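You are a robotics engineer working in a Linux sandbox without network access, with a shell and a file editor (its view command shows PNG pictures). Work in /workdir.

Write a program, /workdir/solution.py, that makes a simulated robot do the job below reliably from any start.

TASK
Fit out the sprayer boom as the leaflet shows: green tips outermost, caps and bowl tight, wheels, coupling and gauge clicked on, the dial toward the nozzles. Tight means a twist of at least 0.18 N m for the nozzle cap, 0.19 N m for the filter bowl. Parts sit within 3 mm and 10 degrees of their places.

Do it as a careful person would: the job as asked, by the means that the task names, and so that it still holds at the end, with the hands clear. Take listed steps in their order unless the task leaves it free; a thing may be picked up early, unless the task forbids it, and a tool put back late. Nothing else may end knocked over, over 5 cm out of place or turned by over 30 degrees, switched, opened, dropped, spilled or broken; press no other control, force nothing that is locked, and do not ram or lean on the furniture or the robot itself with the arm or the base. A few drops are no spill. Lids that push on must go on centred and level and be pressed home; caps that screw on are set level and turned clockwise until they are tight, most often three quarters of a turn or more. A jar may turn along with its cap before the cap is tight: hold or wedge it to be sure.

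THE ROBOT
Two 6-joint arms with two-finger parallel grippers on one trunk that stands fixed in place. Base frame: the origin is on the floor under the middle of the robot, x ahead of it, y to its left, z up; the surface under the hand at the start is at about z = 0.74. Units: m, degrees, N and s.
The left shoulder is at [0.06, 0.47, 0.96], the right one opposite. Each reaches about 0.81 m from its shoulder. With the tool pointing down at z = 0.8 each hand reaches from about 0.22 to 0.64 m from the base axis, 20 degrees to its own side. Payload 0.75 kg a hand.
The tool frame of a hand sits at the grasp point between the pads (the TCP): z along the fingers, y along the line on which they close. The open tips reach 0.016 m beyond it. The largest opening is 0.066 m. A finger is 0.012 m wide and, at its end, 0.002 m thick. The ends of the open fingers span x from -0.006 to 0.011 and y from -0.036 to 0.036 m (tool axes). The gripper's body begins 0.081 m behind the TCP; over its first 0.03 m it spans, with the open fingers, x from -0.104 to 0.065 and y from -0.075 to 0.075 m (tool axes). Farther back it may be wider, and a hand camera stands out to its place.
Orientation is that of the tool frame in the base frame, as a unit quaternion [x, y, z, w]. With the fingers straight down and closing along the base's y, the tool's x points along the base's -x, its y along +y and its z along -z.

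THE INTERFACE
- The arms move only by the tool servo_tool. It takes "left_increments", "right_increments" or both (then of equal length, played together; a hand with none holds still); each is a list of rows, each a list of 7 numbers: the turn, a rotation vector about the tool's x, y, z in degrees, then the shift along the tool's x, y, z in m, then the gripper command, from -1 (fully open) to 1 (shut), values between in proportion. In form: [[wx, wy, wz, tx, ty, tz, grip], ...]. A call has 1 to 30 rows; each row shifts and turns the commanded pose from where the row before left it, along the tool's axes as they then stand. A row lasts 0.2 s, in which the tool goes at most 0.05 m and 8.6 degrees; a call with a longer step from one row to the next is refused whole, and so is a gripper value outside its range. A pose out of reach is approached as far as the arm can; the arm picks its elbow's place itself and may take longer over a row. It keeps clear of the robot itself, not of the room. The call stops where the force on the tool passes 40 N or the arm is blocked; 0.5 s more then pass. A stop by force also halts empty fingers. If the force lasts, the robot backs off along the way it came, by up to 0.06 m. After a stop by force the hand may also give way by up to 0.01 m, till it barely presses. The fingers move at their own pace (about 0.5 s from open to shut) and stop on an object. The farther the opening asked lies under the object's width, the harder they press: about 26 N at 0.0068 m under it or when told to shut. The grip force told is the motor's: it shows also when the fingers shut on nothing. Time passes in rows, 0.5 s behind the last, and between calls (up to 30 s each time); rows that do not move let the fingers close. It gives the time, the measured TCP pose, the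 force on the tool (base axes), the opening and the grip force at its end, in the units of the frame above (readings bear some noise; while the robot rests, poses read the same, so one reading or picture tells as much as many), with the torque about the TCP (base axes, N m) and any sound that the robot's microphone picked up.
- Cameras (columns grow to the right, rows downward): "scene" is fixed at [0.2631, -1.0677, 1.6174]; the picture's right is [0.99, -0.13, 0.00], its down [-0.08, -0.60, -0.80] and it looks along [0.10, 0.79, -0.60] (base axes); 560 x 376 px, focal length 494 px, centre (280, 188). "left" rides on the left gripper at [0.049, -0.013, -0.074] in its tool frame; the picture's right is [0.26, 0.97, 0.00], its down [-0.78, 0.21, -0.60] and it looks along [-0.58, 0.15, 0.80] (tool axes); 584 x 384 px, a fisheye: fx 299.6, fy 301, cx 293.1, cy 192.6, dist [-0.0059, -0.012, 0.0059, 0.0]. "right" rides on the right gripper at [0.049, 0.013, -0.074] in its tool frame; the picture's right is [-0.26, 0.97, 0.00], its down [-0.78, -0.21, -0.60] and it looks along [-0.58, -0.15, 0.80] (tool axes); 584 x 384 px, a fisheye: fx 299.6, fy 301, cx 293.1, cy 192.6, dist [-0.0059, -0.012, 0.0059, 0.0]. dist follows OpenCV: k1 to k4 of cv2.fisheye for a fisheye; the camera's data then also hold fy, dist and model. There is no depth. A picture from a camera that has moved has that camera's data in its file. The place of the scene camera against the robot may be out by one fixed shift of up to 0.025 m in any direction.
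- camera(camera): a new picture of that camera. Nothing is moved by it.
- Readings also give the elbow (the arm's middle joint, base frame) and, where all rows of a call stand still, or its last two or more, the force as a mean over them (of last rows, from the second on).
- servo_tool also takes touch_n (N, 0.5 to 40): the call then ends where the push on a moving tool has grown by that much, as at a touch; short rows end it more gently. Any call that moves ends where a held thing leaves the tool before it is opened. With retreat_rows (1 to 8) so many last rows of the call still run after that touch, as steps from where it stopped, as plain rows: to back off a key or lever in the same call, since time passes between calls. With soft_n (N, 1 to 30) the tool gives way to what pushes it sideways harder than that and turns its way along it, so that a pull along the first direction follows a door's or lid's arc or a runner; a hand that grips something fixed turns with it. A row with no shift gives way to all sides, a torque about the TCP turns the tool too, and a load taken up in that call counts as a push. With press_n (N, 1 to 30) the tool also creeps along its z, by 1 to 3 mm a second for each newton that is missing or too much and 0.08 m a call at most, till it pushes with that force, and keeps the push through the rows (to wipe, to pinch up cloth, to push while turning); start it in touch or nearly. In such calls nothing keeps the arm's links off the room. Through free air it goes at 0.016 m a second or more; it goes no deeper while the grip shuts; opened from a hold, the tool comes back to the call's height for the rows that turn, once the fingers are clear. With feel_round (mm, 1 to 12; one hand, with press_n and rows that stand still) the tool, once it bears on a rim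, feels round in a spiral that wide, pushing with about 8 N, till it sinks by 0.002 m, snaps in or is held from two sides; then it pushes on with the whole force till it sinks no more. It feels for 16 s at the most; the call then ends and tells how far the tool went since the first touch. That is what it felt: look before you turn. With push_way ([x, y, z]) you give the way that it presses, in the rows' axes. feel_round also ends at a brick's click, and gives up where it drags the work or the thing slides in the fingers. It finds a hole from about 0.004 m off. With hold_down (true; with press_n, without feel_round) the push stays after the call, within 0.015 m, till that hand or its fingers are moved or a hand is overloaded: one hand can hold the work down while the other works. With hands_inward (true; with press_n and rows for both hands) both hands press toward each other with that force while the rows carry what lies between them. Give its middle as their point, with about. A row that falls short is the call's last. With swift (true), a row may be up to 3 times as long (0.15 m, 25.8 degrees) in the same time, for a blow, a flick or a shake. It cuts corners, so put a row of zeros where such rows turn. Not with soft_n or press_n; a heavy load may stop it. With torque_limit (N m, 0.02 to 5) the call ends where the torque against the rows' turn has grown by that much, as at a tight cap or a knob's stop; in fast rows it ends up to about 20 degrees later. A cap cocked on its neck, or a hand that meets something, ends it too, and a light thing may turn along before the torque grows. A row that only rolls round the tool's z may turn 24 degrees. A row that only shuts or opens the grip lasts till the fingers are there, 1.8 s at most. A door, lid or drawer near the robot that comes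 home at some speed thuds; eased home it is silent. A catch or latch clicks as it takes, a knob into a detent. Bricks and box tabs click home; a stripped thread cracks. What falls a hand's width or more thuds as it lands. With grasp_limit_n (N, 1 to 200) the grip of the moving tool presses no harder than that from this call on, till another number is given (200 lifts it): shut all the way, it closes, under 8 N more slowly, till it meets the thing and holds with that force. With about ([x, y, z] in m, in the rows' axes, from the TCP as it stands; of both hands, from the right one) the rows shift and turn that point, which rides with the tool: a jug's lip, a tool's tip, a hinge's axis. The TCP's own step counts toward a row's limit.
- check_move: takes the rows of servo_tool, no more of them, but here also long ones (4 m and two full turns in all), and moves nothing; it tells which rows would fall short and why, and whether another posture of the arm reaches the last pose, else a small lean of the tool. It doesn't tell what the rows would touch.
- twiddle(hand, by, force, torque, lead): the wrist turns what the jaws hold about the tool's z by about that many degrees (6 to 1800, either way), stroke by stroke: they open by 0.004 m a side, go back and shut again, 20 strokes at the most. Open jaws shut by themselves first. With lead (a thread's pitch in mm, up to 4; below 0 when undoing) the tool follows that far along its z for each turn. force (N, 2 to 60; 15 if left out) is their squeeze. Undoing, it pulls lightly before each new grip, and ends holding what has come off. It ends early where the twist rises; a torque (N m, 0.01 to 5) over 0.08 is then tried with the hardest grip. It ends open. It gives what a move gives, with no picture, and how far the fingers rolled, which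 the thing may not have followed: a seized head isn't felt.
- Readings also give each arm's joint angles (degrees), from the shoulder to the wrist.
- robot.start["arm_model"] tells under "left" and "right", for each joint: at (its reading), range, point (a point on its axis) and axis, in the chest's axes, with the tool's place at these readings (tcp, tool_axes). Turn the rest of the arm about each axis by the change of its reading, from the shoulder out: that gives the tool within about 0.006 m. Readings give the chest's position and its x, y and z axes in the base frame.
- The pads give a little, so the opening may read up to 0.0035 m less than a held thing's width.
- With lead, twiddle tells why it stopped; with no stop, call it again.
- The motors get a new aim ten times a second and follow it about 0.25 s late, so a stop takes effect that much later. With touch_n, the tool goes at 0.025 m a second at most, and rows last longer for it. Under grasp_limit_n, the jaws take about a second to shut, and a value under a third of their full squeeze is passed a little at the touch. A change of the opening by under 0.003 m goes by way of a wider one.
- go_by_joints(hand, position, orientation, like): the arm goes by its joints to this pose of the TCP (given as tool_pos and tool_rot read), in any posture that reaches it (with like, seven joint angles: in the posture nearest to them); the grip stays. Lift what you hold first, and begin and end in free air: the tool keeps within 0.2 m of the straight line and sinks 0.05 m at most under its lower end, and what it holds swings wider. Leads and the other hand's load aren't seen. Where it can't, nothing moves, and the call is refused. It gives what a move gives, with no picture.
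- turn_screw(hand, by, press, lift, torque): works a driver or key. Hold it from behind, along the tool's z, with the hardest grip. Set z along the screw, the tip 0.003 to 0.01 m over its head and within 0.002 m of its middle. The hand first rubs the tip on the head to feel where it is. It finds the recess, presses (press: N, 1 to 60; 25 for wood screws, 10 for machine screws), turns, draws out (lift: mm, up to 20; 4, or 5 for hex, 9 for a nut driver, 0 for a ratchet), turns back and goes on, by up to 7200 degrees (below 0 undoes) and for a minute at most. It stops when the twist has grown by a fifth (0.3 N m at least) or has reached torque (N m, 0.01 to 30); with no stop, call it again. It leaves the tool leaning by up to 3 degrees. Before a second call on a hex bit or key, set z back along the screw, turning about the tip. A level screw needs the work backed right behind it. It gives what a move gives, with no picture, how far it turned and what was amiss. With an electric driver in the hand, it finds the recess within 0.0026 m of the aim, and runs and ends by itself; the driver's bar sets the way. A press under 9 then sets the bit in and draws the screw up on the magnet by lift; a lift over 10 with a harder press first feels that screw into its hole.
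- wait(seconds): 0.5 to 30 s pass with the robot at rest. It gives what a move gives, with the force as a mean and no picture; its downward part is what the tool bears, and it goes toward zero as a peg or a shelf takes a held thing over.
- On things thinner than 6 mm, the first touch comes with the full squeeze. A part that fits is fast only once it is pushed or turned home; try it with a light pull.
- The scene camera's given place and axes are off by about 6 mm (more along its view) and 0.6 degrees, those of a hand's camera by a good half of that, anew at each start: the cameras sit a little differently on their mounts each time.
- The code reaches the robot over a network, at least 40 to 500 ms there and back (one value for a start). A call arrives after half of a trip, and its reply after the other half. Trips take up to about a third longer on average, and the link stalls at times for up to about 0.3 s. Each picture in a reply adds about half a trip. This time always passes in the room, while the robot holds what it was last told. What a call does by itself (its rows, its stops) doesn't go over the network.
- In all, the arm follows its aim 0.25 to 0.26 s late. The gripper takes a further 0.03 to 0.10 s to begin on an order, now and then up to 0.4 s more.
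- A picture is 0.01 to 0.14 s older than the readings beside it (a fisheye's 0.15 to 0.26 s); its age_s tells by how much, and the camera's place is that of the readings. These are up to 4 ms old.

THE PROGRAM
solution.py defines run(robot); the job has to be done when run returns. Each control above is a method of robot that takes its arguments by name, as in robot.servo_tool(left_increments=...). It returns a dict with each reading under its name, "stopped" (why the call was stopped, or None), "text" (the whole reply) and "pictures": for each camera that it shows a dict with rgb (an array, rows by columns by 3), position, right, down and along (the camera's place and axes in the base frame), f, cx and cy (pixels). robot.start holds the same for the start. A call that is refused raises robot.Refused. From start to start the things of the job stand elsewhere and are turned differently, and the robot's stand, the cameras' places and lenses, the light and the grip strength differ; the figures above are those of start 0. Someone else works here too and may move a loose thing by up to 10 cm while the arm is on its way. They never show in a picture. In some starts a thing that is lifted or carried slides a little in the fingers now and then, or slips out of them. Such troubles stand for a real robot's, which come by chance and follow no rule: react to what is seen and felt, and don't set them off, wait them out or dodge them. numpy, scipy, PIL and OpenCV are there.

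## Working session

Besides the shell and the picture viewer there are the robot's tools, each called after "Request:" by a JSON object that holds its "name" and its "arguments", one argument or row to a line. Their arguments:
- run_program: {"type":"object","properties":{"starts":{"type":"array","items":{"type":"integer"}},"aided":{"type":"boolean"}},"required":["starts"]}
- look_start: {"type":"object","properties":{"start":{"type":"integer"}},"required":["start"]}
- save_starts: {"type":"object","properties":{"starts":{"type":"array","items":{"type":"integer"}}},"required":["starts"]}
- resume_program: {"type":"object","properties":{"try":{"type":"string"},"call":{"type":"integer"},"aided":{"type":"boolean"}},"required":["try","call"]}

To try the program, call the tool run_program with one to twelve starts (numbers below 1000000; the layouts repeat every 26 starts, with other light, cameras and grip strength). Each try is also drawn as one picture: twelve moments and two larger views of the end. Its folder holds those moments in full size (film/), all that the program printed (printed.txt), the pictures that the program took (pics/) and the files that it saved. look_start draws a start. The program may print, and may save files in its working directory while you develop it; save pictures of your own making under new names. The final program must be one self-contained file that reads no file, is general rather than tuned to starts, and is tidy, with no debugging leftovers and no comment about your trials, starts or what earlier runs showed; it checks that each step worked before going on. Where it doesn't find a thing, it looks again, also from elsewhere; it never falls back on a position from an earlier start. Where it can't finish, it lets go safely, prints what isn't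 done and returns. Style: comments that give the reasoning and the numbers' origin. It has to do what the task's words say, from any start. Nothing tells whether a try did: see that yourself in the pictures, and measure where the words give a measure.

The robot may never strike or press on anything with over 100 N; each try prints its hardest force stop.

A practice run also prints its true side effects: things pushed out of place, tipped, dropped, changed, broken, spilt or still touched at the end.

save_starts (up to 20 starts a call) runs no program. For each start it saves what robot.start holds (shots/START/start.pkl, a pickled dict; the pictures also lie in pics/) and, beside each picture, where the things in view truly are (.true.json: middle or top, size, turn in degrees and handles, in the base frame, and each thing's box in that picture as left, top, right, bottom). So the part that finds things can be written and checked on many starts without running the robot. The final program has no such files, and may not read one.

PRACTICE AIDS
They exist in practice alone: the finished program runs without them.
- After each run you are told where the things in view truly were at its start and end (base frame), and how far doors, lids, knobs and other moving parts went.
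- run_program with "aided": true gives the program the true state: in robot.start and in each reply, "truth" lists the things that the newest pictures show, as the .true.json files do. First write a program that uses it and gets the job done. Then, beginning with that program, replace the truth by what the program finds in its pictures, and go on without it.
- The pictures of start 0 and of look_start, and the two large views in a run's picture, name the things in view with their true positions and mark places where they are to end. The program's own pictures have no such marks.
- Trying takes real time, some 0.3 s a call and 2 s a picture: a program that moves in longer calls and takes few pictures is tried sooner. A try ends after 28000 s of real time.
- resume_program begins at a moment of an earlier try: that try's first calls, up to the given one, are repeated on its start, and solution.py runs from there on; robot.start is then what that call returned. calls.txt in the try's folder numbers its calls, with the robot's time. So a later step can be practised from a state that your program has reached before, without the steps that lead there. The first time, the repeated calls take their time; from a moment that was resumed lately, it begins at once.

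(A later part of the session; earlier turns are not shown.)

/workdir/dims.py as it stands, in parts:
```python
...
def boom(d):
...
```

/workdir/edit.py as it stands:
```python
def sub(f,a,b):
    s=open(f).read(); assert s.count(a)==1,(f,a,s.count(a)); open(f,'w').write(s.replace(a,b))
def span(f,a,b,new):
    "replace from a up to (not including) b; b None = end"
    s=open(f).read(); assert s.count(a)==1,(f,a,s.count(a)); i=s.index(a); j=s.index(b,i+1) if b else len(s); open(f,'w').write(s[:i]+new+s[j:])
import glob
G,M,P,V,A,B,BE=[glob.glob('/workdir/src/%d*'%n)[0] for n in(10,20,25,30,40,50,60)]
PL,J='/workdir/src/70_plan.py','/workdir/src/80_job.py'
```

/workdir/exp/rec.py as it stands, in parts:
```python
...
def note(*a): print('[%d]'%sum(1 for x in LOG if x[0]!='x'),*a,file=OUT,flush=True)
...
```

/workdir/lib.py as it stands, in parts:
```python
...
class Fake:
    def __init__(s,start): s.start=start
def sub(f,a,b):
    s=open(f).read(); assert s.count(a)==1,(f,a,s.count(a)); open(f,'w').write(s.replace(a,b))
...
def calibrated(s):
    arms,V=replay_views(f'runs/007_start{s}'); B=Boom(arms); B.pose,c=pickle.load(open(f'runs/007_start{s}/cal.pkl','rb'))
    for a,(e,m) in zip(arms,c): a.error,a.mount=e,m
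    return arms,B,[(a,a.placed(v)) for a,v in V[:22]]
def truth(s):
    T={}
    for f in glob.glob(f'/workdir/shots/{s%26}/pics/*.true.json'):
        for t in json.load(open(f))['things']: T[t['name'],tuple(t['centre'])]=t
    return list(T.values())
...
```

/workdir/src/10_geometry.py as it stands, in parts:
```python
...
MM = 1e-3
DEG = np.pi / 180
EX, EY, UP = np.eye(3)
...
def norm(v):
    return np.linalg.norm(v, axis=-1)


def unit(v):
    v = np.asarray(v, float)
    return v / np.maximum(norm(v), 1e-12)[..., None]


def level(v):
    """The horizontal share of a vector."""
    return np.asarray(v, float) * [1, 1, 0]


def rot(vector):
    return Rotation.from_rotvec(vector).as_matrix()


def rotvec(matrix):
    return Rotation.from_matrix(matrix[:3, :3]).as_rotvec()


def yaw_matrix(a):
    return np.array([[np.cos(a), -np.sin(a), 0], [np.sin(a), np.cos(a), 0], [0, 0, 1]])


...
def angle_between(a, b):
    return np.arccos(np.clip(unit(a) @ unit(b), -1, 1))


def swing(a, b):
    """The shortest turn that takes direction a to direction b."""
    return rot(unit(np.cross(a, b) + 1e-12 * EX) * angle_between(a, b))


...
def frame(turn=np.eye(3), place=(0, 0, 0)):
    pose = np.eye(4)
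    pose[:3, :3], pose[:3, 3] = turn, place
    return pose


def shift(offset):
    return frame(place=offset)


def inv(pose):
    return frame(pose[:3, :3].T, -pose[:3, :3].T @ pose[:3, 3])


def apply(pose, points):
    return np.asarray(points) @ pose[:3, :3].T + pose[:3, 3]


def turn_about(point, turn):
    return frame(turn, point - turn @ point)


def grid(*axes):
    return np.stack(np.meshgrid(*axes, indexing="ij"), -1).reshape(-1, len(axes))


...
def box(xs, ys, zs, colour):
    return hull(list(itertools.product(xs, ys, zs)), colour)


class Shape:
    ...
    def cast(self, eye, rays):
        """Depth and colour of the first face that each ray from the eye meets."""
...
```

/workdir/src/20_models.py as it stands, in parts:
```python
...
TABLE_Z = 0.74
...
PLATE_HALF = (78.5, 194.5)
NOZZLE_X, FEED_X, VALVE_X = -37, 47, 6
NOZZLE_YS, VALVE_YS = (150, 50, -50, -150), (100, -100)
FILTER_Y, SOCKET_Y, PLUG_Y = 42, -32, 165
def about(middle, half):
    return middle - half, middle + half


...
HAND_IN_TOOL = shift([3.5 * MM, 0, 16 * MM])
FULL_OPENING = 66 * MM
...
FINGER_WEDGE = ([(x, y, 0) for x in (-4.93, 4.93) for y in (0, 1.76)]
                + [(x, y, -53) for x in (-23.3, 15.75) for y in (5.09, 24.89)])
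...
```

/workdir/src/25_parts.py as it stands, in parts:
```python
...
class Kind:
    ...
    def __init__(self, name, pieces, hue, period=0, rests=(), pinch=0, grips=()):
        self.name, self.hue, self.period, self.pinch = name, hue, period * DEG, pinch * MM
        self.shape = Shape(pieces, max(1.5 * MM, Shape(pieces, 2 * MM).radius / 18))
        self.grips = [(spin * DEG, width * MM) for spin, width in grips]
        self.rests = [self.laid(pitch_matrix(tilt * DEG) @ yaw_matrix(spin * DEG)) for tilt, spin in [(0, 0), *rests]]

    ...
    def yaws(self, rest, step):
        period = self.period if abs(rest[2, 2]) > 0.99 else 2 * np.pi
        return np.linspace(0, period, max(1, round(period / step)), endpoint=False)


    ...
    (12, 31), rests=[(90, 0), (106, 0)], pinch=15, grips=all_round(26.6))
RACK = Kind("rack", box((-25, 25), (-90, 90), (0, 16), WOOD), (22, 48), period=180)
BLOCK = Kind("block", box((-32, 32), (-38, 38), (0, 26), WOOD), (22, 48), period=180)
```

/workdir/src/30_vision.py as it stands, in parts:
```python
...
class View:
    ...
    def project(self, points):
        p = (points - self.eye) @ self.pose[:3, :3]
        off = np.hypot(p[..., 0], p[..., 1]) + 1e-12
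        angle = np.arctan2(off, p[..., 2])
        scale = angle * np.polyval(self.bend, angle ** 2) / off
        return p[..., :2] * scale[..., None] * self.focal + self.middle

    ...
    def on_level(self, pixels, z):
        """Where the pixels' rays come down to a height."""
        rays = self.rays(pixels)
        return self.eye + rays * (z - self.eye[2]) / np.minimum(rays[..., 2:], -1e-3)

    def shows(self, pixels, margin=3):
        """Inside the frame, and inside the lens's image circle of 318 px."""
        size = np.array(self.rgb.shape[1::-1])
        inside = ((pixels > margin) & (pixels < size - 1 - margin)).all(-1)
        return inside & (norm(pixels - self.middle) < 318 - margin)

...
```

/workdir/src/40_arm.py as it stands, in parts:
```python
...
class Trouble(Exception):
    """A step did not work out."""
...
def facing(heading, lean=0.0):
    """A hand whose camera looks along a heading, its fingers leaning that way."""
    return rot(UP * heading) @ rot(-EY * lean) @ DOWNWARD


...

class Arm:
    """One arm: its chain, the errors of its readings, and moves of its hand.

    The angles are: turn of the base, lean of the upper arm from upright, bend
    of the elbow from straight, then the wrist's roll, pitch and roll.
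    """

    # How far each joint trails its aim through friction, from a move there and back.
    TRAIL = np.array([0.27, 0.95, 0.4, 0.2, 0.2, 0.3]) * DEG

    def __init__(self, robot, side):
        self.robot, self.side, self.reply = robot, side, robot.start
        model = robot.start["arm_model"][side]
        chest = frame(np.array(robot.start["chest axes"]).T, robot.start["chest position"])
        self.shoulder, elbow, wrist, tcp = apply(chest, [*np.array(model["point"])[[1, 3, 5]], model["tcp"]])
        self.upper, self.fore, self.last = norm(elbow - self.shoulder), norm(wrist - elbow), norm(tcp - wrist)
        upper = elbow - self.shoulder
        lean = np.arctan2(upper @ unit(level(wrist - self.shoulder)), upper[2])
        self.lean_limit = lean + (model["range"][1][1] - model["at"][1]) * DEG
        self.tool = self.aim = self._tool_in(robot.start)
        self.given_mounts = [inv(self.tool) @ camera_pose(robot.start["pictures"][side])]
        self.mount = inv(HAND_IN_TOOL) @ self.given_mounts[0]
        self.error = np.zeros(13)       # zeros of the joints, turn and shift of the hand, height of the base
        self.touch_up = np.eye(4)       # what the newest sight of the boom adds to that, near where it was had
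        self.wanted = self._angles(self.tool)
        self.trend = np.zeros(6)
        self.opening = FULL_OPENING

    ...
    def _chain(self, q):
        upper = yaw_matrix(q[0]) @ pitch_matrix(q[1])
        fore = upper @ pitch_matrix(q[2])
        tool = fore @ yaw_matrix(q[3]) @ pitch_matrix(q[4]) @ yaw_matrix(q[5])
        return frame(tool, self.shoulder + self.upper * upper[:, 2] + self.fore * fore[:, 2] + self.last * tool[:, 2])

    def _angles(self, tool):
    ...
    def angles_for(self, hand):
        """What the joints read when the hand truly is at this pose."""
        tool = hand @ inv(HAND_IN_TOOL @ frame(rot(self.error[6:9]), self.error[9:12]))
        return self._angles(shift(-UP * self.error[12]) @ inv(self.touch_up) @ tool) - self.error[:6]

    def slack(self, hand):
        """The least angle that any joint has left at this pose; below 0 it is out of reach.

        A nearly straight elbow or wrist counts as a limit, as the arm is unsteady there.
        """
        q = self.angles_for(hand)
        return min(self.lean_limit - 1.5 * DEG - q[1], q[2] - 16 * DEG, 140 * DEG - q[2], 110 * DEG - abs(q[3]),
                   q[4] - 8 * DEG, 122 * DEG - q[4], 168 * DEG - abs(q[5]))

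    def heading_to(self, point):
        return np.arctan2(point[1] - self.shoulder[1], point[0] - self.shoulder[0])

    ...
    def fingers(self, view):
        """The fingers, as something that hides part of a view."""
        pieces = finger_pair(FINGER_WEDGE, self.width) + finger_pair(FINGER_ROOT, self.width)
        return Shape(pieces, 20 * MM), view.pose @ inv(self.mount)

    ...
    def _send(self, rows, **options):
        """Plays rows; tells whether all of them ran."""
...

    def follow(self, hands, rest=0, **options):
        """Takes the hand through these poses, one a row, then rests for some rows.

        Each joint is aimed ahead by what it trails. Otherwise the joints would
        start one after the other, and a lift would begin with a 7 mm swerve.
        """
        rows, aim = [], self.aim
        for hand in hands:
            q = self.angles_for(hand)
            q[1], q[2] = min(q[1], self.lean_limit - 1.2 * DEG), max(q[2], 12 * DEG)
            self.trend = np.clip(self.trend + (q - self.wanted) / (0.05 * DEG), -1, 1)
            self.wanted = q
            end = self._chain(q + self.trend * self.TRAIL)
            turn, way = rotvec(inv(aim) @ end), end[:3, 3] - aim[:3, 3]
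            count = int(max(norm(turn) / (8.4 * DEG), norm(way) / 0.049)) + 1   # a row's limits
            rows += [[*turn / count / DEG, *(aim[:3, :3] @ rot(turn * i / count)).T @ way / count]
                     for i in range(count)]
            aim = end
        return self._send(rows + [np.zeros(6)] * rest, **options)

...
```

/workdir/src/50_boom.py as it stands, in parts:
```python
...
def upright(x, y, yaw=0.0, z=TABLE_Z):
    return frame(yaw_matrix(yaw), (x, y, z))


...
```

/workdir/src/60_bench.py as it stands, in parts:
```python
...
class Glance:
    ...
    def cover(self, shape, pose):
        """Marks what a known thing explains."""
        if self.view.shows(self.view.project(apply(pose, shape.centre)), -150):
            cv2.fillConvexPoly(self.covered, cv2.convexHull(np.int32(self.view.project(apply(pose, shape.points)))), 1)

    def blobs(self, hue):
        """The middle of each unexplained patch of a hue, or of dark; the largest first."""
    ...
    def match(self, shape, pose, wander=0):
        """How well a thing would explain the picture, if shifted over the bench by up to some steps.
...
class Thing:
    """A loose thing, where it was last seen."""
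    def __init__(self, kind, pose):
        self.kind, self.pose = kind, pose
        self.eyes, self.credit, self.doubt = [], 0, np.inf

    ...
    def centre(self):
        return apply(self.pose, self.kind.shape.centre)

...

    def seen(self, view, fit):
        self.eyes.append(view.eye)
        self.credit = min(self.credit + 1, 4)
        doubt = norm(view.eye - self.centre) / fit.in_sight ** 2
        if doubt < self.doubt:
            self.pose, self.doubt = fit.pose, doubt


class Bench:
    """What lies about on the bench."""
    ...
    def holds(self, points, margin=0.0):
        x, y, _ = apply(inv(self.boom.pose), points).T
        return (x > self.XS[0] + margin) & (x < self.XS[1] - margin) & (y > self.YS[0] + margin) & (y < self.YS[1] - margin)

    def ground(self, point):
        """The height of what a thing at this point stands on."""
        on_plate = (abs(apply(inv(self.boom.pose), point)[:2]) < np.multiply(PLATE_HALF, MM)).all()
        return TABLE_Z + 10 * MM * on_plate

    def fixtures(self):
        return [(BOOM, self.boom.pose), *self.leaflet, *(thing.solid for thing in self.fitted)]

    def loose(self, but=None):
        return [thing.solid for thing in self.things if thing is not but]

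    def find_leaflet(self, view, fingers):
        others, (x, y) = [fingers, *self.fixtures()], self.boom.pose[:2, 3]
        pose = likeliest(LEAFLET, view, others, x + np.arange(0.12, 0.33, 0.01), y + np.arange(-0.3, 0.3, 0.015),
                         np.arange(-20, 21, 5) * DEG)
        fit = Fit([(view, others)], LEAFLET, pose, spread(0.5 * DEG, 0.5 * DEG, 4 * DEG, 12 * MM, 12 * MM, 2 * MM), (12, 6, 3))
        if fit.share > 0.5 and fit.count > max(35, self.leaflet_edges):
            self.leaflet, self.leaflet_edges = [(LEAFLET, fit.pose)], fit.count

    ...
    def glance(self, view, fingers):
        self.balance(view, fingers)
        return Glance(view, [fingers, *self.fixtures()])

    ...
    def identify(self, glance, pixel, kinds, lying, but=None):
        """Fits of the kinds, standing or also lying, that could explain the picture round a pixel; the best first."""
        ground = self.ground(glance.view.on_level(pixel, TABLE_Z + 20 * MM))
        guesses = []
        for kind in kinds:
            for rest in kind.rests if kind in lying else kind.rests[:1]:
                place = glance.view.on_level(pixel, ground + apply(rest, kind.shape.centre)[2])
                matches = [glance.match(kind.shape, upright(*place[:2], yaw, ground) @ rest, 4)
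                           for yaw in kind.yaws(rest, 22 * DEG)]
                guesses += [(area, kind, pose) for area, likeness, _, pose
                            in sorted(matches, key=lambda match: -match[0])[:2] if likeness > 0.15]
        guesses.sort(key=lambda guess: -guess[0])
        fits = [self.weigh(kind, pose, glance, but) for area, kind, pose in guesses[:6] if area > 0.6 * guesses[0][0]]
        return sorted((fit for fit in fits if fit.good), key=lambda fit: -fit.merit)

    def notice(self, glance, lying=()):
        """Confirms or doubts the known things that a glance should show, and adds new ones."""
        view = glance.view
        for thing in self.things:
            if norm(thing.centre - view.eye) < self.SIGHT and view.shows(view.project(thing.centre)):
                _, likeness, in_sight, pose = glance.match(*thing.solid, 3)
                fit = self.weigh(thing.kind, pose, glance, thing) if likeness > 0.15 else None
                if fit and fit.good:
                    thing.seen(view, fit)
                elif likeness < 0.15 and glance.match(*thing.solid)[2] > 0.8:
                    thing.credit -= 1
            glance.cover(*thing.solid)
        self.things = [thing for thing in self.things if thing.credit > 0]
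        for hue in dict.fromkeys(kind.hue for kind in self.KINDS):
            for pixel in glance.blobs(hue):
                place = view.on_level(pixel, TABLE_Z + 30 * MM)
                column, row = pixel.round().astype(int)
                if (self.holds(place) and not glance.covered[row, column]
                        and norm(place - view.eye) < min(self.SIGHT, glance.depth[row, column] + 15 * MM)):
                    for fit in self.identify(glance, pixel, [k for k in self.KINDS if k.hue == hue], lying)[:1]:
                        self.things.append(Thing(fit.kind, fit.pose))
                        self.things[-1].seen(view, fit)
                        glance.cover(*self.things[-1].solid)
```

```bash
cd /workdir; python3 - <<'E'
from edit import *
sub(P,'box((-25, 25), (-90, 90), (0, 16), WOOD)','box(about(0, 25.5), about(0, 90), (0, 15), WOOD)')
sub(P,'box((-32, 32), (-38, 38), (0, 26), WOOD)','box(about(0, 35), about(0, 40), (0, 20), WOOD)')
span(BE,'            glance.cover(*thing.solid)',None,'''            if thing.kind.grips or not lost:
                glance.cover(*thing.solid)
        self.things = [thing for thing in self.things if thing.credit > 0]
        kinds = lost or self.KINDS
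        for hue in dict.fromkeys(kind.hue for kind in kinds):
            for pixel in glance.blobs(hue):
                place = view.on_level(pixel, TABLE_Z + 30 * MM)
                column, row = pixel.round().astype(int)
                if (self.holds(place) and not glance.covered[row, column]
                        and norm(place - view.eye) < min(self.SIGHT, glance.depth[row, column] + 15 * MM)):
                    for fit in self.identify(glance, pixel, [k for k in kinds if k.hue == hue], bool(lost))[:1]:
                        self._add(fit, glance)

    def _add(self, fit, glance):
        """Two things cannot share a place: the one that explains more of a picture stays."""
        new = Thing(fit.kind, fit.pose)
        new.seen(glance.view, fit)
        rivals = [old for old in self.things if old.contains(new.centre) or new.contains(old.centre)]
        if self.holds(new.centre) and all(old.merit < new.merit for old in rivals):
            self.things = [old for old in self.things if old not in rivals] + [new]
            glance.cover(*new.solid)
''')
sub(BE,'''    def notice(self, glance, lying=()):
        """Confirms or doubts the known things that a glance should show, and adds new ones."""''','''    def notice(self, glance, lost=()):
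        """Confirms or doubts the known things that a glance should show, and adds new ones.

        If some kinds are lost, it looks only for those, and also for ones that have fallen over.
        """''')
sub(BE,'kind.rests if kind in lying else','kind.rests if lying else')
sub(BE,'self.eyes, self.credit, self.doubt = [], 0, np.inf','self.eyes, self.credit, self.merit, self.doubt = [], 0, 0, np.inf')
sub(BE,'''        self.credit = min(self.credit + 1, 4)
        doubt = norm(view.eye - self.centre) / fit.in_sight ** 2''','''        self.credit, self.merit = min(self.credit + 1, 4), max(self.merit, fit.merit)
        doubt = norm(view.eye - self.centre) / (fit.in_sight * fit.share) ** 2''')
sub(BE,'    def seen(','''    def contains(self, point):
        point, corners = apply(inv(self.pose), point), self.kind.shape.points
        return (point > corners.min(0) - 2 * MM).all() and (point < corners.max(0) + 2 * MM).all()

    def seen(''')
span(BE,'        on_plate =','    def fixtures','''        for thing in self.things:
            if not thing.kind.grips and thing.contains([*point[:2], TABLE_Z]):
                return TABLE_Z + thing.kind.height
        on_plate = (abs(apply(inv(self.boom.pose), point)[:2]) < np.multiply(PLATE_HALF, MM)).all()
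        return TABLE_Z + 10 * MM * on_plate

''')
sub(BE,'''        ground = self.ground(glance.view.on_level(pixel, TABLE_Z + 20 * MM))
        guesses = []
        for kind in kinds:
''','''        guesses = []
        for kind in kinds:
            ground = self.ground(glance.view.on_level(pixel, TABLE_Z + 20 * MM)) if kind.grips else TABLE_Z
''')
sub(P,'        self.grips = [','        self.height = self.shape.points[:, 2].max()\n        self.grips = [')

span(A,'    # How far each joint','    def __init__','')
sub(A,'''        self.wanted = self._angles(self.tool)
        self.trend = np.zeros(6)
''','''        self.wanted = self.angles       # the angles at which the joints would rest, if nothing were in the way
        self.trend = np.zeros(6)        # the way that each joint last went, -1 to 1
''')
span(A,'    def follow(',None,'''    def _aim_for(self, q):
        """Friction makes each joint trail its aim, so it is aimed ahead by that much.

        The angles are from moves there and back; the shoulder's grows with the reach. Without
        this the joints would start one after the other, and a lift would begin with a 7 mm swerve.
        """
        reach = norm(level(self._chain(q)[:3, 3] - self.shoulder))
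        return self._chain(q + self.trend * np.array([0.27, 1.5 * reach, 0.4, 0.22, 0.13, 0.27]) * DEG)

    def follow(self, hands, rest=0, free=True, **options):
        """Takes the hand through these poses, one a row, then rests for some rows.

        After a move in free air, the next one counts from where the hand has really got to.
        """
        rows, aim = [], self.aim
        for hand in hands:
            q = self.angles_for(hand)
            q[1], q[2] = min(q[1], self.lean_limit - 1.2 * DEG), max(q[2], 12 * DEG)
            self.trend = np.clip(self.trend + (q - self.wanted) / (0.03 * DEG), -1, 1)
            self.wanted, end = q, self._aim_for(q)
            turn, way = rotvec(inv(aim) @ end), end[:3, 3] - aim[:3, 3]
            count = int(max(norm(turn) / (8.4 * DEG), norm(way) / 0.049)) + 1   # a row's limits
            rows += [[*turn / count / DEG, *(aim[:3, :3] @ rot(turn * i / count)).T @ way / count]
                     for i in range(count)]
            aim = end
        done = self._send(rows + [np.zeros(6)] * rest, **options)
        if done and free:
            self.wanted, self.aim = self.angles, self._aim_for(self.angles)
        return done

    def go(self, hand, step=10 * MM, **options):
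        return self.follow(straight(self.goal, hand, step), **options)

    def settle(self, hand, point, within=0.3 * MM):
        """Brings a point that rides with the hand over the place that it has at this pose.

        The last millimetres come from the wrist alone, whose joints stick least; 1 mm tilts the hand by 0.3 degrees.
        """
        for _ in range(5):
            now = self.hand
            miss, wrist = apply(hand, point) - apply(now, point), apply(now @ inv(HAND_IN_TOOL), -self.last * UP)
            lever = apply(now, point) - wrist
            note('      settle', miss / MM, rotvec(hand @ inv(now)) / DEG)  #D
            if norm(level(miss)) < within and abs(miss[2]) < 3 * MM:
                break
            if norm(miss) > 3.5 * MM or angle_between(now[:3, 2], hand[:3, 2]) > 1.2 * DEG or unit(lever)[2] > -0.6:
                self.go(hand)
            else:
                turn = swing(lever, lever + level(miss) - UP * (level(miss) @ lever) / lever[2])
                self.follow([turn_about(wrist, turn) @ now])

    def set_opening(self, opening, rest=0, **options):
        self.opening = min(opening, FULL_OPENING)
        return self._send([np.zeros(6)] * (1 + rest), **options)
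''')
sub(A,'class Arm:','''def straight(start, end, step, turn=6 * DEG):
    """Evenly spaced poses from one to another."""
    way, about_axis = (end - start)[:3, 3], rotvec(end @ inv(start))
    count = int(max(norm(way) / step, norm(about_axis) / turn)) + 1
    return [frame(rot(about_axis * i / count) @ start[:3, :3], start[:3, 3] + way * i / count) for i in range(1, count + 1)]


class Arm:''')
sub(G,'def inv(','''def raised(pose, height):
    return shift(UP * height) @ pose


def inv(''')
span(A,'    def slack(','    def heading_to','''    def strain(self, hand):
        """How awkward a pose is for the arm: 0 at ease, about 1 near a joint's limit, infinite beyond.

        A nearly straight elbow or wrist counts as a limit, as the arm is unsteady there.
        """
        q = self.angles_for(hand) / DEG
        left = np.array([(self.lean_limit / DEG - 2 - q[1]) / 6, (q[2] - 18) / 30, (135 - q[2]) / 15, (115 - abs(q[3])) / 80,
                         (q[4] - 10) / 20, (120 - q[4]) / 15, (168 - abs(q[5])) / 60])
        if left.min() < 0 or hand[0, 3] - self.last * hand[0, 2] < 0.18:    # or the wrist is at the chest
            return np.inf
        return np.square(1 - np.minimum(left, 1)).sum()

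''')
E
cat > src/70_plan.py <<'E'


# ---------------------------------------------------------------- keeping clear

def skin(corners, spacing):
    """Points all over the convex hull of some corners, given in mm."""
    corners, points = np.array(list(corners), float), []
    for a, b, c in corners[ConvexHull(corners).simplices]:
        shares = grid(*[np.linspace(0, 1, int(2 * norm(side) / spacing) + 2) for side in (b - a, c - a)])
        points.append(a + shares[shares.sum(1) < 1.001] @ [b - a, c - a])
    points = np.concatenate([corners, *points])
    return points[np.union1d(np.unique((points / spacing).round(), axis=0, return_index=True)[1], range(len(corners)))] * MM


# The hand as seen from the side: a finger with its knuckle; the rail, the camera, the bracket and the wrist.
FINGER_SKIN = skin(FINGER_WEDGE + [(x, y, z) for y in (5, 30) for x, z in ((-27, -68), (25, -68), (-20, -95), (15, -95))], 5)
BODY_SKIN = np.concatenate([skin(itertools.product(*sides), 14) for sides in (
    ((-25, 18), (-77, 77), (-92, -125)), ((18, 66), (-25, 25), (-84, -112)),
    ((-113, -25), (-26, 26), (-118, -168)), ((-40, 35), (-35, 35), (-105, -250)))])


def hand_skin(opening):
    finger = FINGER_SKIN + EY * opening / 2
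    return np.concatenate([finger, finger * [1, -1, 1], BODY_SKIN])


class Relief:
    """The heights of all that is on the bench. A hand that is above them can also go straight up."""

    CELL, CORNER, SIZE = 1.5 * MM, np.array([0.1, -0.9]), np.array([600, 1200])
    MARGINS = 0, 1, 2, 3, 4, 6, 8       # in cells
    patches = {}

    def __init__(self, solids):
        heights = np.full(self.SIZE, TABLE_Z, np.float32)
        for shape, pose in solids:
            key = shape, pose.tobytes()
            if key not in self.patches:
                self.patches[key] = self._patch(shape, pose)
            cells, tops = self.patches[key]
            heights[cells] = np.maximum(heights[cells], tops)
        # Heights are known better than places, so a margin counts only a third upward.
        self.maps = np.stack([cv2.dilate(heights, cv2.getStructuringElement(cv2.MORPH_ELLIPSE, (2 * n + 1,) * 2))
                              + np.float32(n * self.CELL / 3) for n in self.MARGINS], -1)

    def _cells(self, points):
        return np.clip(np.round((points[..., :2] - self.CORNER) / self.CELL).astype(int), 0, self.SIZE - 1)

    def _patch(self, shape, pose):
        outline = self._cells(apply(pose, shape.points))
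        cells = grid(*(np.arange(low, high + 1) for low, high in zip(outline.min(0), outline.max(0))))
        eye = apply(pose, shape.centre) + 30 * UP
        rays = unit(np.c_[self.CORNER + cells * self.CELL, np.full(len(cells), TABLE_Z)] - eye)
        return tuple(cells.T), eye[2] + shape.cast(apply(inv(pose), eye), rays @ pose[:3, :3])[0] * rays[:, 2]

    def clearance(self, points):
        """The widest margin that these points all keep; below 0 if they touch something."""
        kept = (points[:, 2:] > self.maps[tuple(self._cells(points).T)]).all(0).sum()
        return (-1, *self.MARGINS)[kept] * self.CELL

    def rise(self, points):
        """How far the points have to go up to keep the widest margin."""
        return (self.maps[(*self._cells(points).T, -1)] - points[:, 2]).max()


# ---------------------------------------------------------------- planning a part's way

class Grasp:
    """A pinch across a part's axis: spin turns it about that axis, pitch about the line between the pads."""

    DEPTH = 4.5 * MM        # of the pinch, behind the fingers' ends
    SPARE = 8 * MM          # of opening, on the way in and out

    def __init__(self, kind, spin, width, pitch):
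        self.width, self.pitch, self.opening = width, pitch, width + self.SPARE
        self.pose = frame(facing(spin, pitch), UP * kind.pinch) @ shift(UP * self.DEPTH)


def pose_cost(arm, relief, hand, points):
    """What speaks against working at a pose: strain there and on the way up, a tight squeeze, a strong lean."""
    cost = arm.strain(hand)
    if cost < np.inf:
        cost = max(cost, arm.strain(raised(hand, 40 * MM)))
    if cost == np.inf:
        return cost
    clearance = relief.clearance(apply(hand, points))
    if clearance <= 0:
        return np.inf if clearance < 0 else 20.0
    # Lamps mirror in what the camera sees from straight above, and wash its colours out.
    glare = max(0.0, 1 - angle_between(hand[:3, :3] @ arm.mount[:3, 3], UP) / (27 * DEG))
    return cost + (4 * MM / clearance) ** 2 + (angle_between(hand[:3, 2], -UP) / (38 * DEG)) ** 3 + 0.7 * glare


class Choices:
    """The cost of each grasp, by grip and pitch, on a part at a pose."""

    PITCHES = np.r_[np.arange(-48, 49, 6), np.arange(55, 160, 7), -np.arange(55, 160, 7), 180] * DEG

    def __init__(self, arm, relief, kind, pose, grips=None):
        self.arm, self.kind, self.pose, self.grips = arm, kind, pose, grips or kind.grips
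        self.costs = np.full((len(self.grips), len(self.PITCHES)), np.inf)
        for i, (spin, width) in enumerate(self.grips):
            points = hand_skin(width + Grasp.SPARE)
            downward = np.cos(self.PITCHES) * pose[2, 2] - np.sin(self.PITCHES) * (pose[2, :3] @ yaw_matrix(spin)[:, 0])
            if abs(pose[2, :3] @ yaw_matrix(spin)[:, 1]) < 0.25:    # both fingers at about one height
                for j in np.flatnonzero(downward > np.cos(80 * DEG)):
                    self.costs[i, j] = pose_cost(arm, relief, pose @ self.grasp(i, j).pose, points)

    def grasp(self, i, j):
        return Grasp(self.kind, *self.grips[i], self.PITCHES[j])


class Move:
    """The best way for an arm to take a part from one pose to another with one grasp.

    If the part may end turned anyhow about its axis, the two ends need only share their pitch.
    """

    def __init__(self, picks, places, any_spin):
        ends = np.broadcast_to(places.costs.min(0), picks.costs.shape) if any_spin else places.costs
        i, j = np.unravel_index((picks.costs + ends).argmin(), ends.shape)
        self.arm, self.grasp, self.cost = picks.arm, picks.grasp(i, j), picks.costs[i, j] + ends[i, j]
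        hand = places.pose @ places.grasp(places.costs[:, j].argmin() if any_spin else i, j).pose
        self.end = hand @ inv(self.grasp.pose)


class Planner:
    """Plans a part's next move: to its seat if one grasp will do, else to a free spot from which one will."""

    RELAY = 1.2     # the cost of setting a part down on the way

    def __init__(self, arms, bench, thing, seat):
        self.arms, self.bench, self.thing, self.kind = arms, bench, thing, thing.kind
        self.relief, self.any_spin = Relief(bench.fixtures() + bench.loose(thing)), seat.any_spin
        self.all_round = [(spin * DEG, self.kind.grips[0][1]) for spin in range(0, 360, 12)]
        home = seat.pose(bench.boom.pose)
        self.picks = [Choices(arm, self.relief, self.kind, thing.pose) for arm in arms]
        self.places = [Choices(arm, self.relief, self.kind, home, self.any_spin and self.all_round) for arm in arms]
        self.direct = self.to_seat(self.picks)

    def to_seat(self, picks):
        return min((Move(a, b, self.any_spin) for a, b in zip(picks, self.places)), key=lambda move: move.cost)

    def spots(self, cost, count):
        """Some places apart from each other, with 35 mm of bare bench all round."""
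        places = apply(self.bench.boom.pose, grid(np.arange(-0.18, 0.15, 0.015), np.arange(-0.54, 0.55, 0.015), [0]))
        around = grid(*[np.array([-22, 0, 22]) * MM] * 2, [6 * MM])
        chosen = []
        for place in sorted(places, key=cost):
            if len(chosen) < count and all(norm(place - c) > 0.07 for c in chosen) and self.relief.rise(place + around) < 0:
                chosen.append(place)
        return chosen

    def relays(self, spots, rest):
        """Total cost and first move of the ways by these spots, the part resting there as given."""
        standing = rest[2, 2] > 0.99
        for spot, yaw in itertools.product(spots, self.kind.yaws(rest, 45 * DEG)):
            pose = upright(*spot[:2], yaw) @ rest
            there = [Choices(arm, self.relief, self.kind, pose) for arm in self.arms]
            move = min((Move(a, b, not self.kind.period) for a, b in zip(self.picks, there)), key=lambda move: move.cost)
            # Where no grasp leads on to the seat, it still helps to stand the part up or lay it in the open.
            yield move.cost + self.RELAY + min(self.to_seat(there).cost, 30 if standing else 60), move

    def best(self):
        """The next move, and whether it ends at the seat."""
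        ways = [(self.direct.cost, self.direct)]
        if self.direct.cost > self.RELAY + 1:
            shared = self.spots(lambda p: max(norm(p - arm.shoulder) for arm in self.arms), 3)
            near = self.spots(lambda p: norm(p - self.thing.centre) + min(abs(norm(p - arm.shoulder) - 0.5) for arm in self.arms), 1)
            ways += self.relays(shared + near, self.kind.rests[0])
            if min(cost for cost, _ in ways) > 8 and self.thing.pose[2, 2] < 0.9:
                lying = min(self.kind.rests, key=lambda rest: abs(rest[2, 2]))
                ways += self.relays(shared[:2] + near, lying)
        cost, move = min(ways, key=lambda way: way[0])
        if cost == np.inf:
            raise Trouble(f"no hand gets at the {self.kind.name}")
        return move, move is self.direct


# ---------------------------------------------------------------- the leaflet's steps

class Seat:
    """A part's place on the boom, in mm: the heights of its foot as it meets its mate, and when it is home."""

    def __init__(self, kind, x, y, mouth, home, joint):
        self.kind, self.joint, self.any_spin = kind, joint, kind is not GAUGE
        self.place, self.depth = np.array([x, y, home]) * MM, (mouth - home) * MM
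        self.name = f"{kind.name} at {y} mm along the boom"

    def pose(self, boom):
        return boom @ shift(self.place)


LOOSE, SCREWED, CLICKED = "loose", "screwed", "clicked"
SEATS = ([Seat(STRAINER, NOZZLE_X, y, 73.4, 47.1, LOOSE) for y in NOZZLE_YS]
         + [Seat(GREEN_TIP if abs(y) > 100 else RED_TIP, NOZZLE_X, y, 75.7, 70.7, LOOSE) for y in NOZZLE_YS]
         + [Seat(CAP, NOZZLE_X, y, 78.3, 61.5, SCREWED) for y in NOZZLE_YS]
         + [Seat(SCREEN, FEED_X, FILTER_Y, 60.4, 50, LOOSE), Seat(BOWL, FEED_X, FILTER_Y, 102, 47.2, SCREWED)]
         + [Seat(WHEEL, VALVE_X, y, 69.7, 57, CLICKED) for y in VALVE_YS]
         + [Seat(GAUGE, FEED_X, SOCKET_Y, 67.2, 50, CLICKED), Seat(COUPLING, FEED_X, PLUG_Y, 71.9, 51, CLICKED)])
E
cat > b13.py <<'E'
from lib import *
K={k.name:k for k in Bench.KINDS}
print(len(FINGER_SKIN),len(BODY_SKIN))
for s in map(int,sys.argv[1:]):
    arms,B,V=calibrated(s); be=Bench(B); T=truth(s)
    for i in (2,13,3,14):
        if be.leaflet_edges<60: be.find_leaflet(V[i][1],V[i][0].fingers(V[i][1]))
    for vi,(a,v) in enumerate(V): be.notice(be.glance(v,a.fingers(v)))
    t0=time.time(); o=[]
    print(s,[sum(t.kind is k for t in be.things) for k in be.KINDS])
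    for seat in SEATS:
        th=max((t for t in be.things if t.kind is seat.kind),key=lambda t:t.centre[1],default=None)
        if th is None: continue
        if any(t['tilt']>50 and norm(t['centre']-th.centre)<.02 for t in T):
            G=[be.glance(v,a.fingers(v)) for a,v in V if v.shows(v.project(th.centre),20)]
            th.pose=max((upright(*th.centre[:2],y*DEG)@th.kind.rests[1] for y in range(0,360,10)),key=lambda p:sum(g.match(th.kind.shape,p,4)[0] for g in G)); o.append('LYING%s'%th.pose[:3,2])
        for i in range(3):
            try: m,d=Planner(arms,be,th,seat).best()
            except Trouble: o.append('FAIL '+seat.name); break
            o.append('%s%s %s %.1f p%d'%(th.kind.name[:3],'' if d else '-RELAY',m.arm.side[0],m.cost,m.grasp.pitch/DEG)); th.pose=m.end
            if d: break
        be.things.remove(th); th.pose=seat.pose(B.pose); be.fitted.append(th)
    print('  ',round(time.time()-t0),' | '.join(o))
E
echo "def note(*a): pass" >> lib.py
export OMP_NUM_THREADS=1; (python3 b13.py 1 2 5 12 > o1.txt 2>&1 & python3 b13.py 17 18 4 25 > o2.txt 2>&1; wait; cat o1.txt o2.txt)
```

```text
491 552
1 [2, 1, 4, 2, 2, 4, 1, 1, 2, 1, 1]
   39 str l 0.9 p6 | str l 1.2 p18 | str-RELAY l 1.0 p24 | str r 0.6 p0 | str r 0.9 p0 | gre l 3.6 p42 | LYING[-0.83 -0.48 -0.29] | red-RELAY l 2.2 p111 | red r 13.2 p-55 | red r 4.3 p-36 | gre r 7.7 p24 | cap l 0.3 p6 | cap l 0.6 p18 | cap r 1.1 p24 | cap-RELAY l 3.7 p42 | cap r 0.3 p0 | fil r 0.6 p18 | fil r 0.7 p18 | val l 0.7 p18 | val r 0.5 p18 | gau r 0.3 p12 | cou-RELAY r 0.2 p0 | cou l 0.4 p12
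2 [2, 1, 4, 2, 2, 4, 1, 1, 2, 1, 1]
   14 str l 0.9 p0 | str l 2.1 p29 | str l 0.8 p18 | str-RELAY l 1.3 p29 | str r 0.6 p0 | gre l 0.2 p0 | red l 0.2 p0 | red l 1.3 p18 | gre r 0.5 p18 | cap l 0.3 p0 | cap l 0.3 p0 | cap l 0.7 p18 | cap r 0.4 p6 | fil l 0.4 p18 | fil-RELAY r 0.2 p0 | fil l 0.5 p18 | val-RELAY r 15.1 p55 | val-RELAY r 1.1 p24 | val l 0.2 p0 | val r 0.2 p6 | gau r 1.8 p29 | cou-RELAY r 0.2 p0 | cou l 0.3 p0
5 [1, 1, 4, 2, 2, 4, 1, 1, 2, 1, 1]
   22 str l 0.9 p0 | str l 0.6 p0 | str l 0.8 p18 | str l 5.8 p48 | LYING[ 0.83  0.48 -0.29] | FAIL green tip at 150 mm along the boom | red l 0.5 p6 | red l 0.5 p18 | gre r 0.2 p6 | cap l 0.3 p6 | cap l 0.3 p0 | cap l 0.6 p18 | cap-RELAY l 0.2 p0 | cap r 0.3 p0 | fil-RELAY r 0.2 p0 | fil l 0.4 p18 | fil-RELAY r 0.2 p0 | fil l 0.5 p18 | val l 1.3 p29 | val r 0.2 p6 | gau r 2.6 p29 | cou l 0.3 p0
12 [2, 1, 4, 2, 2, 3, 1, 1, 2, 1, 1]
   24 str l 0.9 p0 | str l 1.5 p24 | str r 0.7 p12 | str-RELAY l 6.3 p48 | str r 0.9 p6 | gre l 0.2 p0 | red l 0.6 p18 | red-RELAY l 20.2 p18 | red r 0.2 p6 | LYING[ 0.9   0.33 -0.29] | FAIL green tip at -150 mm along the boom | cap l 0.4 p12 | cap l 0.6 p18 | cap r 0.3 p6 | fil r 0.7 p18 | fil r 0.8 p18 | val r 0.9 p24 | val r 0.3 p0 | gau-RELAY r 3.1 p-36 | gau r 0.3 p12 | cou-RELAY r 0.2 p6 | cou l 0.4 p12
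491 552
17 [2, 1, 4, 2, 2, 4, 1, 1, 2, 1, 1]
   23 str l 0.6 p0 | str l 0.6 p0 | str l 0.6 p6 | str l 1.5 p18 | gre l 0.8 p-6 | red l 0.6 p12 | red l 0.2 p0 | gre l 0.6 p18 | cap l 0.3 p0 | cap l 0.5 p6 | cap l 0.5 p12 | cap l 0.7 p18 | fil l 0.2 p6 | fil l 0.3 p6 | val-RELAY r 2.1 p36 | val l 0.2 p0 | val r 0.8 p24 | gau-RELAY r 0.2 p6 | gau l 0.5 p18 | FAIL coupling at 165 mm along the boom
18 [2, 1, 4, 2, 2, 4, 1, 1, 2, 1, 1]
   31 str l 1.0 p12 | str l 2.2 p29 | str-RELAY l 0.5 p18 | str r 0.3 p0 | str r 5.6 p42 | gre l 0.3 p12 | red l 1.3 p29 | LYING[ 0.94 -0.17 -0.29] | red-RELAY l 1.0 p111 | red r 13.0 p-55 | gre r 3.6 p-24 | cap l 0.4 p12 | cap l 1.6 p24 | cap-RELAY l 0.3 p6 | cap r 0.3 p0 | cap r 0.3 p0 | fil r 0.3 p12 | fil r 0.4 p12 | val r 0.4 p12 | val r 0.2 p0 | gau r 2.2 p29 | cou r 1.5 p29
4 [2, 1, 4, 2, 2, 4, 1, 1, 2, 1, 1]
   14 str l 1.0 p12 | str l 1.1 p24 | str r 0.9 p18 | str r 6.1 p48 | gre l 0.2 p0 | FAIL red tip at 50 mm along the boom | FAIL red tip at -50 mm along the boom | gre-RELAY l 1.5 p29 | gre r 0.2 p0 | cap l 0.3 p0 | cap l 0.8 p18 | cap r 0.8 p24 | cap r 0.3 p6 | fil r 0.9 p18 | fil r 0.7 p24 | val r 0.9 p24 | val r 0.2 p0 | gau r 0.4 p12 | cou-RELAY r 0.2 p0 | cou l 0.4 p12
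25 [2, 1, 4, 2, 2, 4, 1, 1, 2, 1, 1]
   23 str l 0.9 p6 | str l 0.7 p12 | str l 0.6 p6 | str l 1.3 p18 | gre l 0.2 p6 | red l 0.2 p6 | red l 0.4 p12 | gre-RELAY l 0.6 p6 | gre r 0.2 p6 | cap l 0.7 p12 | cap l 0.3 p6 | cap l 0.9 p12 | cap r 0.5 p12 | fil-RELAY r 0.2 p6 | fil l 0.2 p6 | fil-RELAY r 0.2 p6 | fil l 0.3 p6 | val l 0.2 p6 | val r 0.3 p12 | gau r 1.7 p29 | cou-RELAY r 0.3 p12 | cou l 0.3 p6
```

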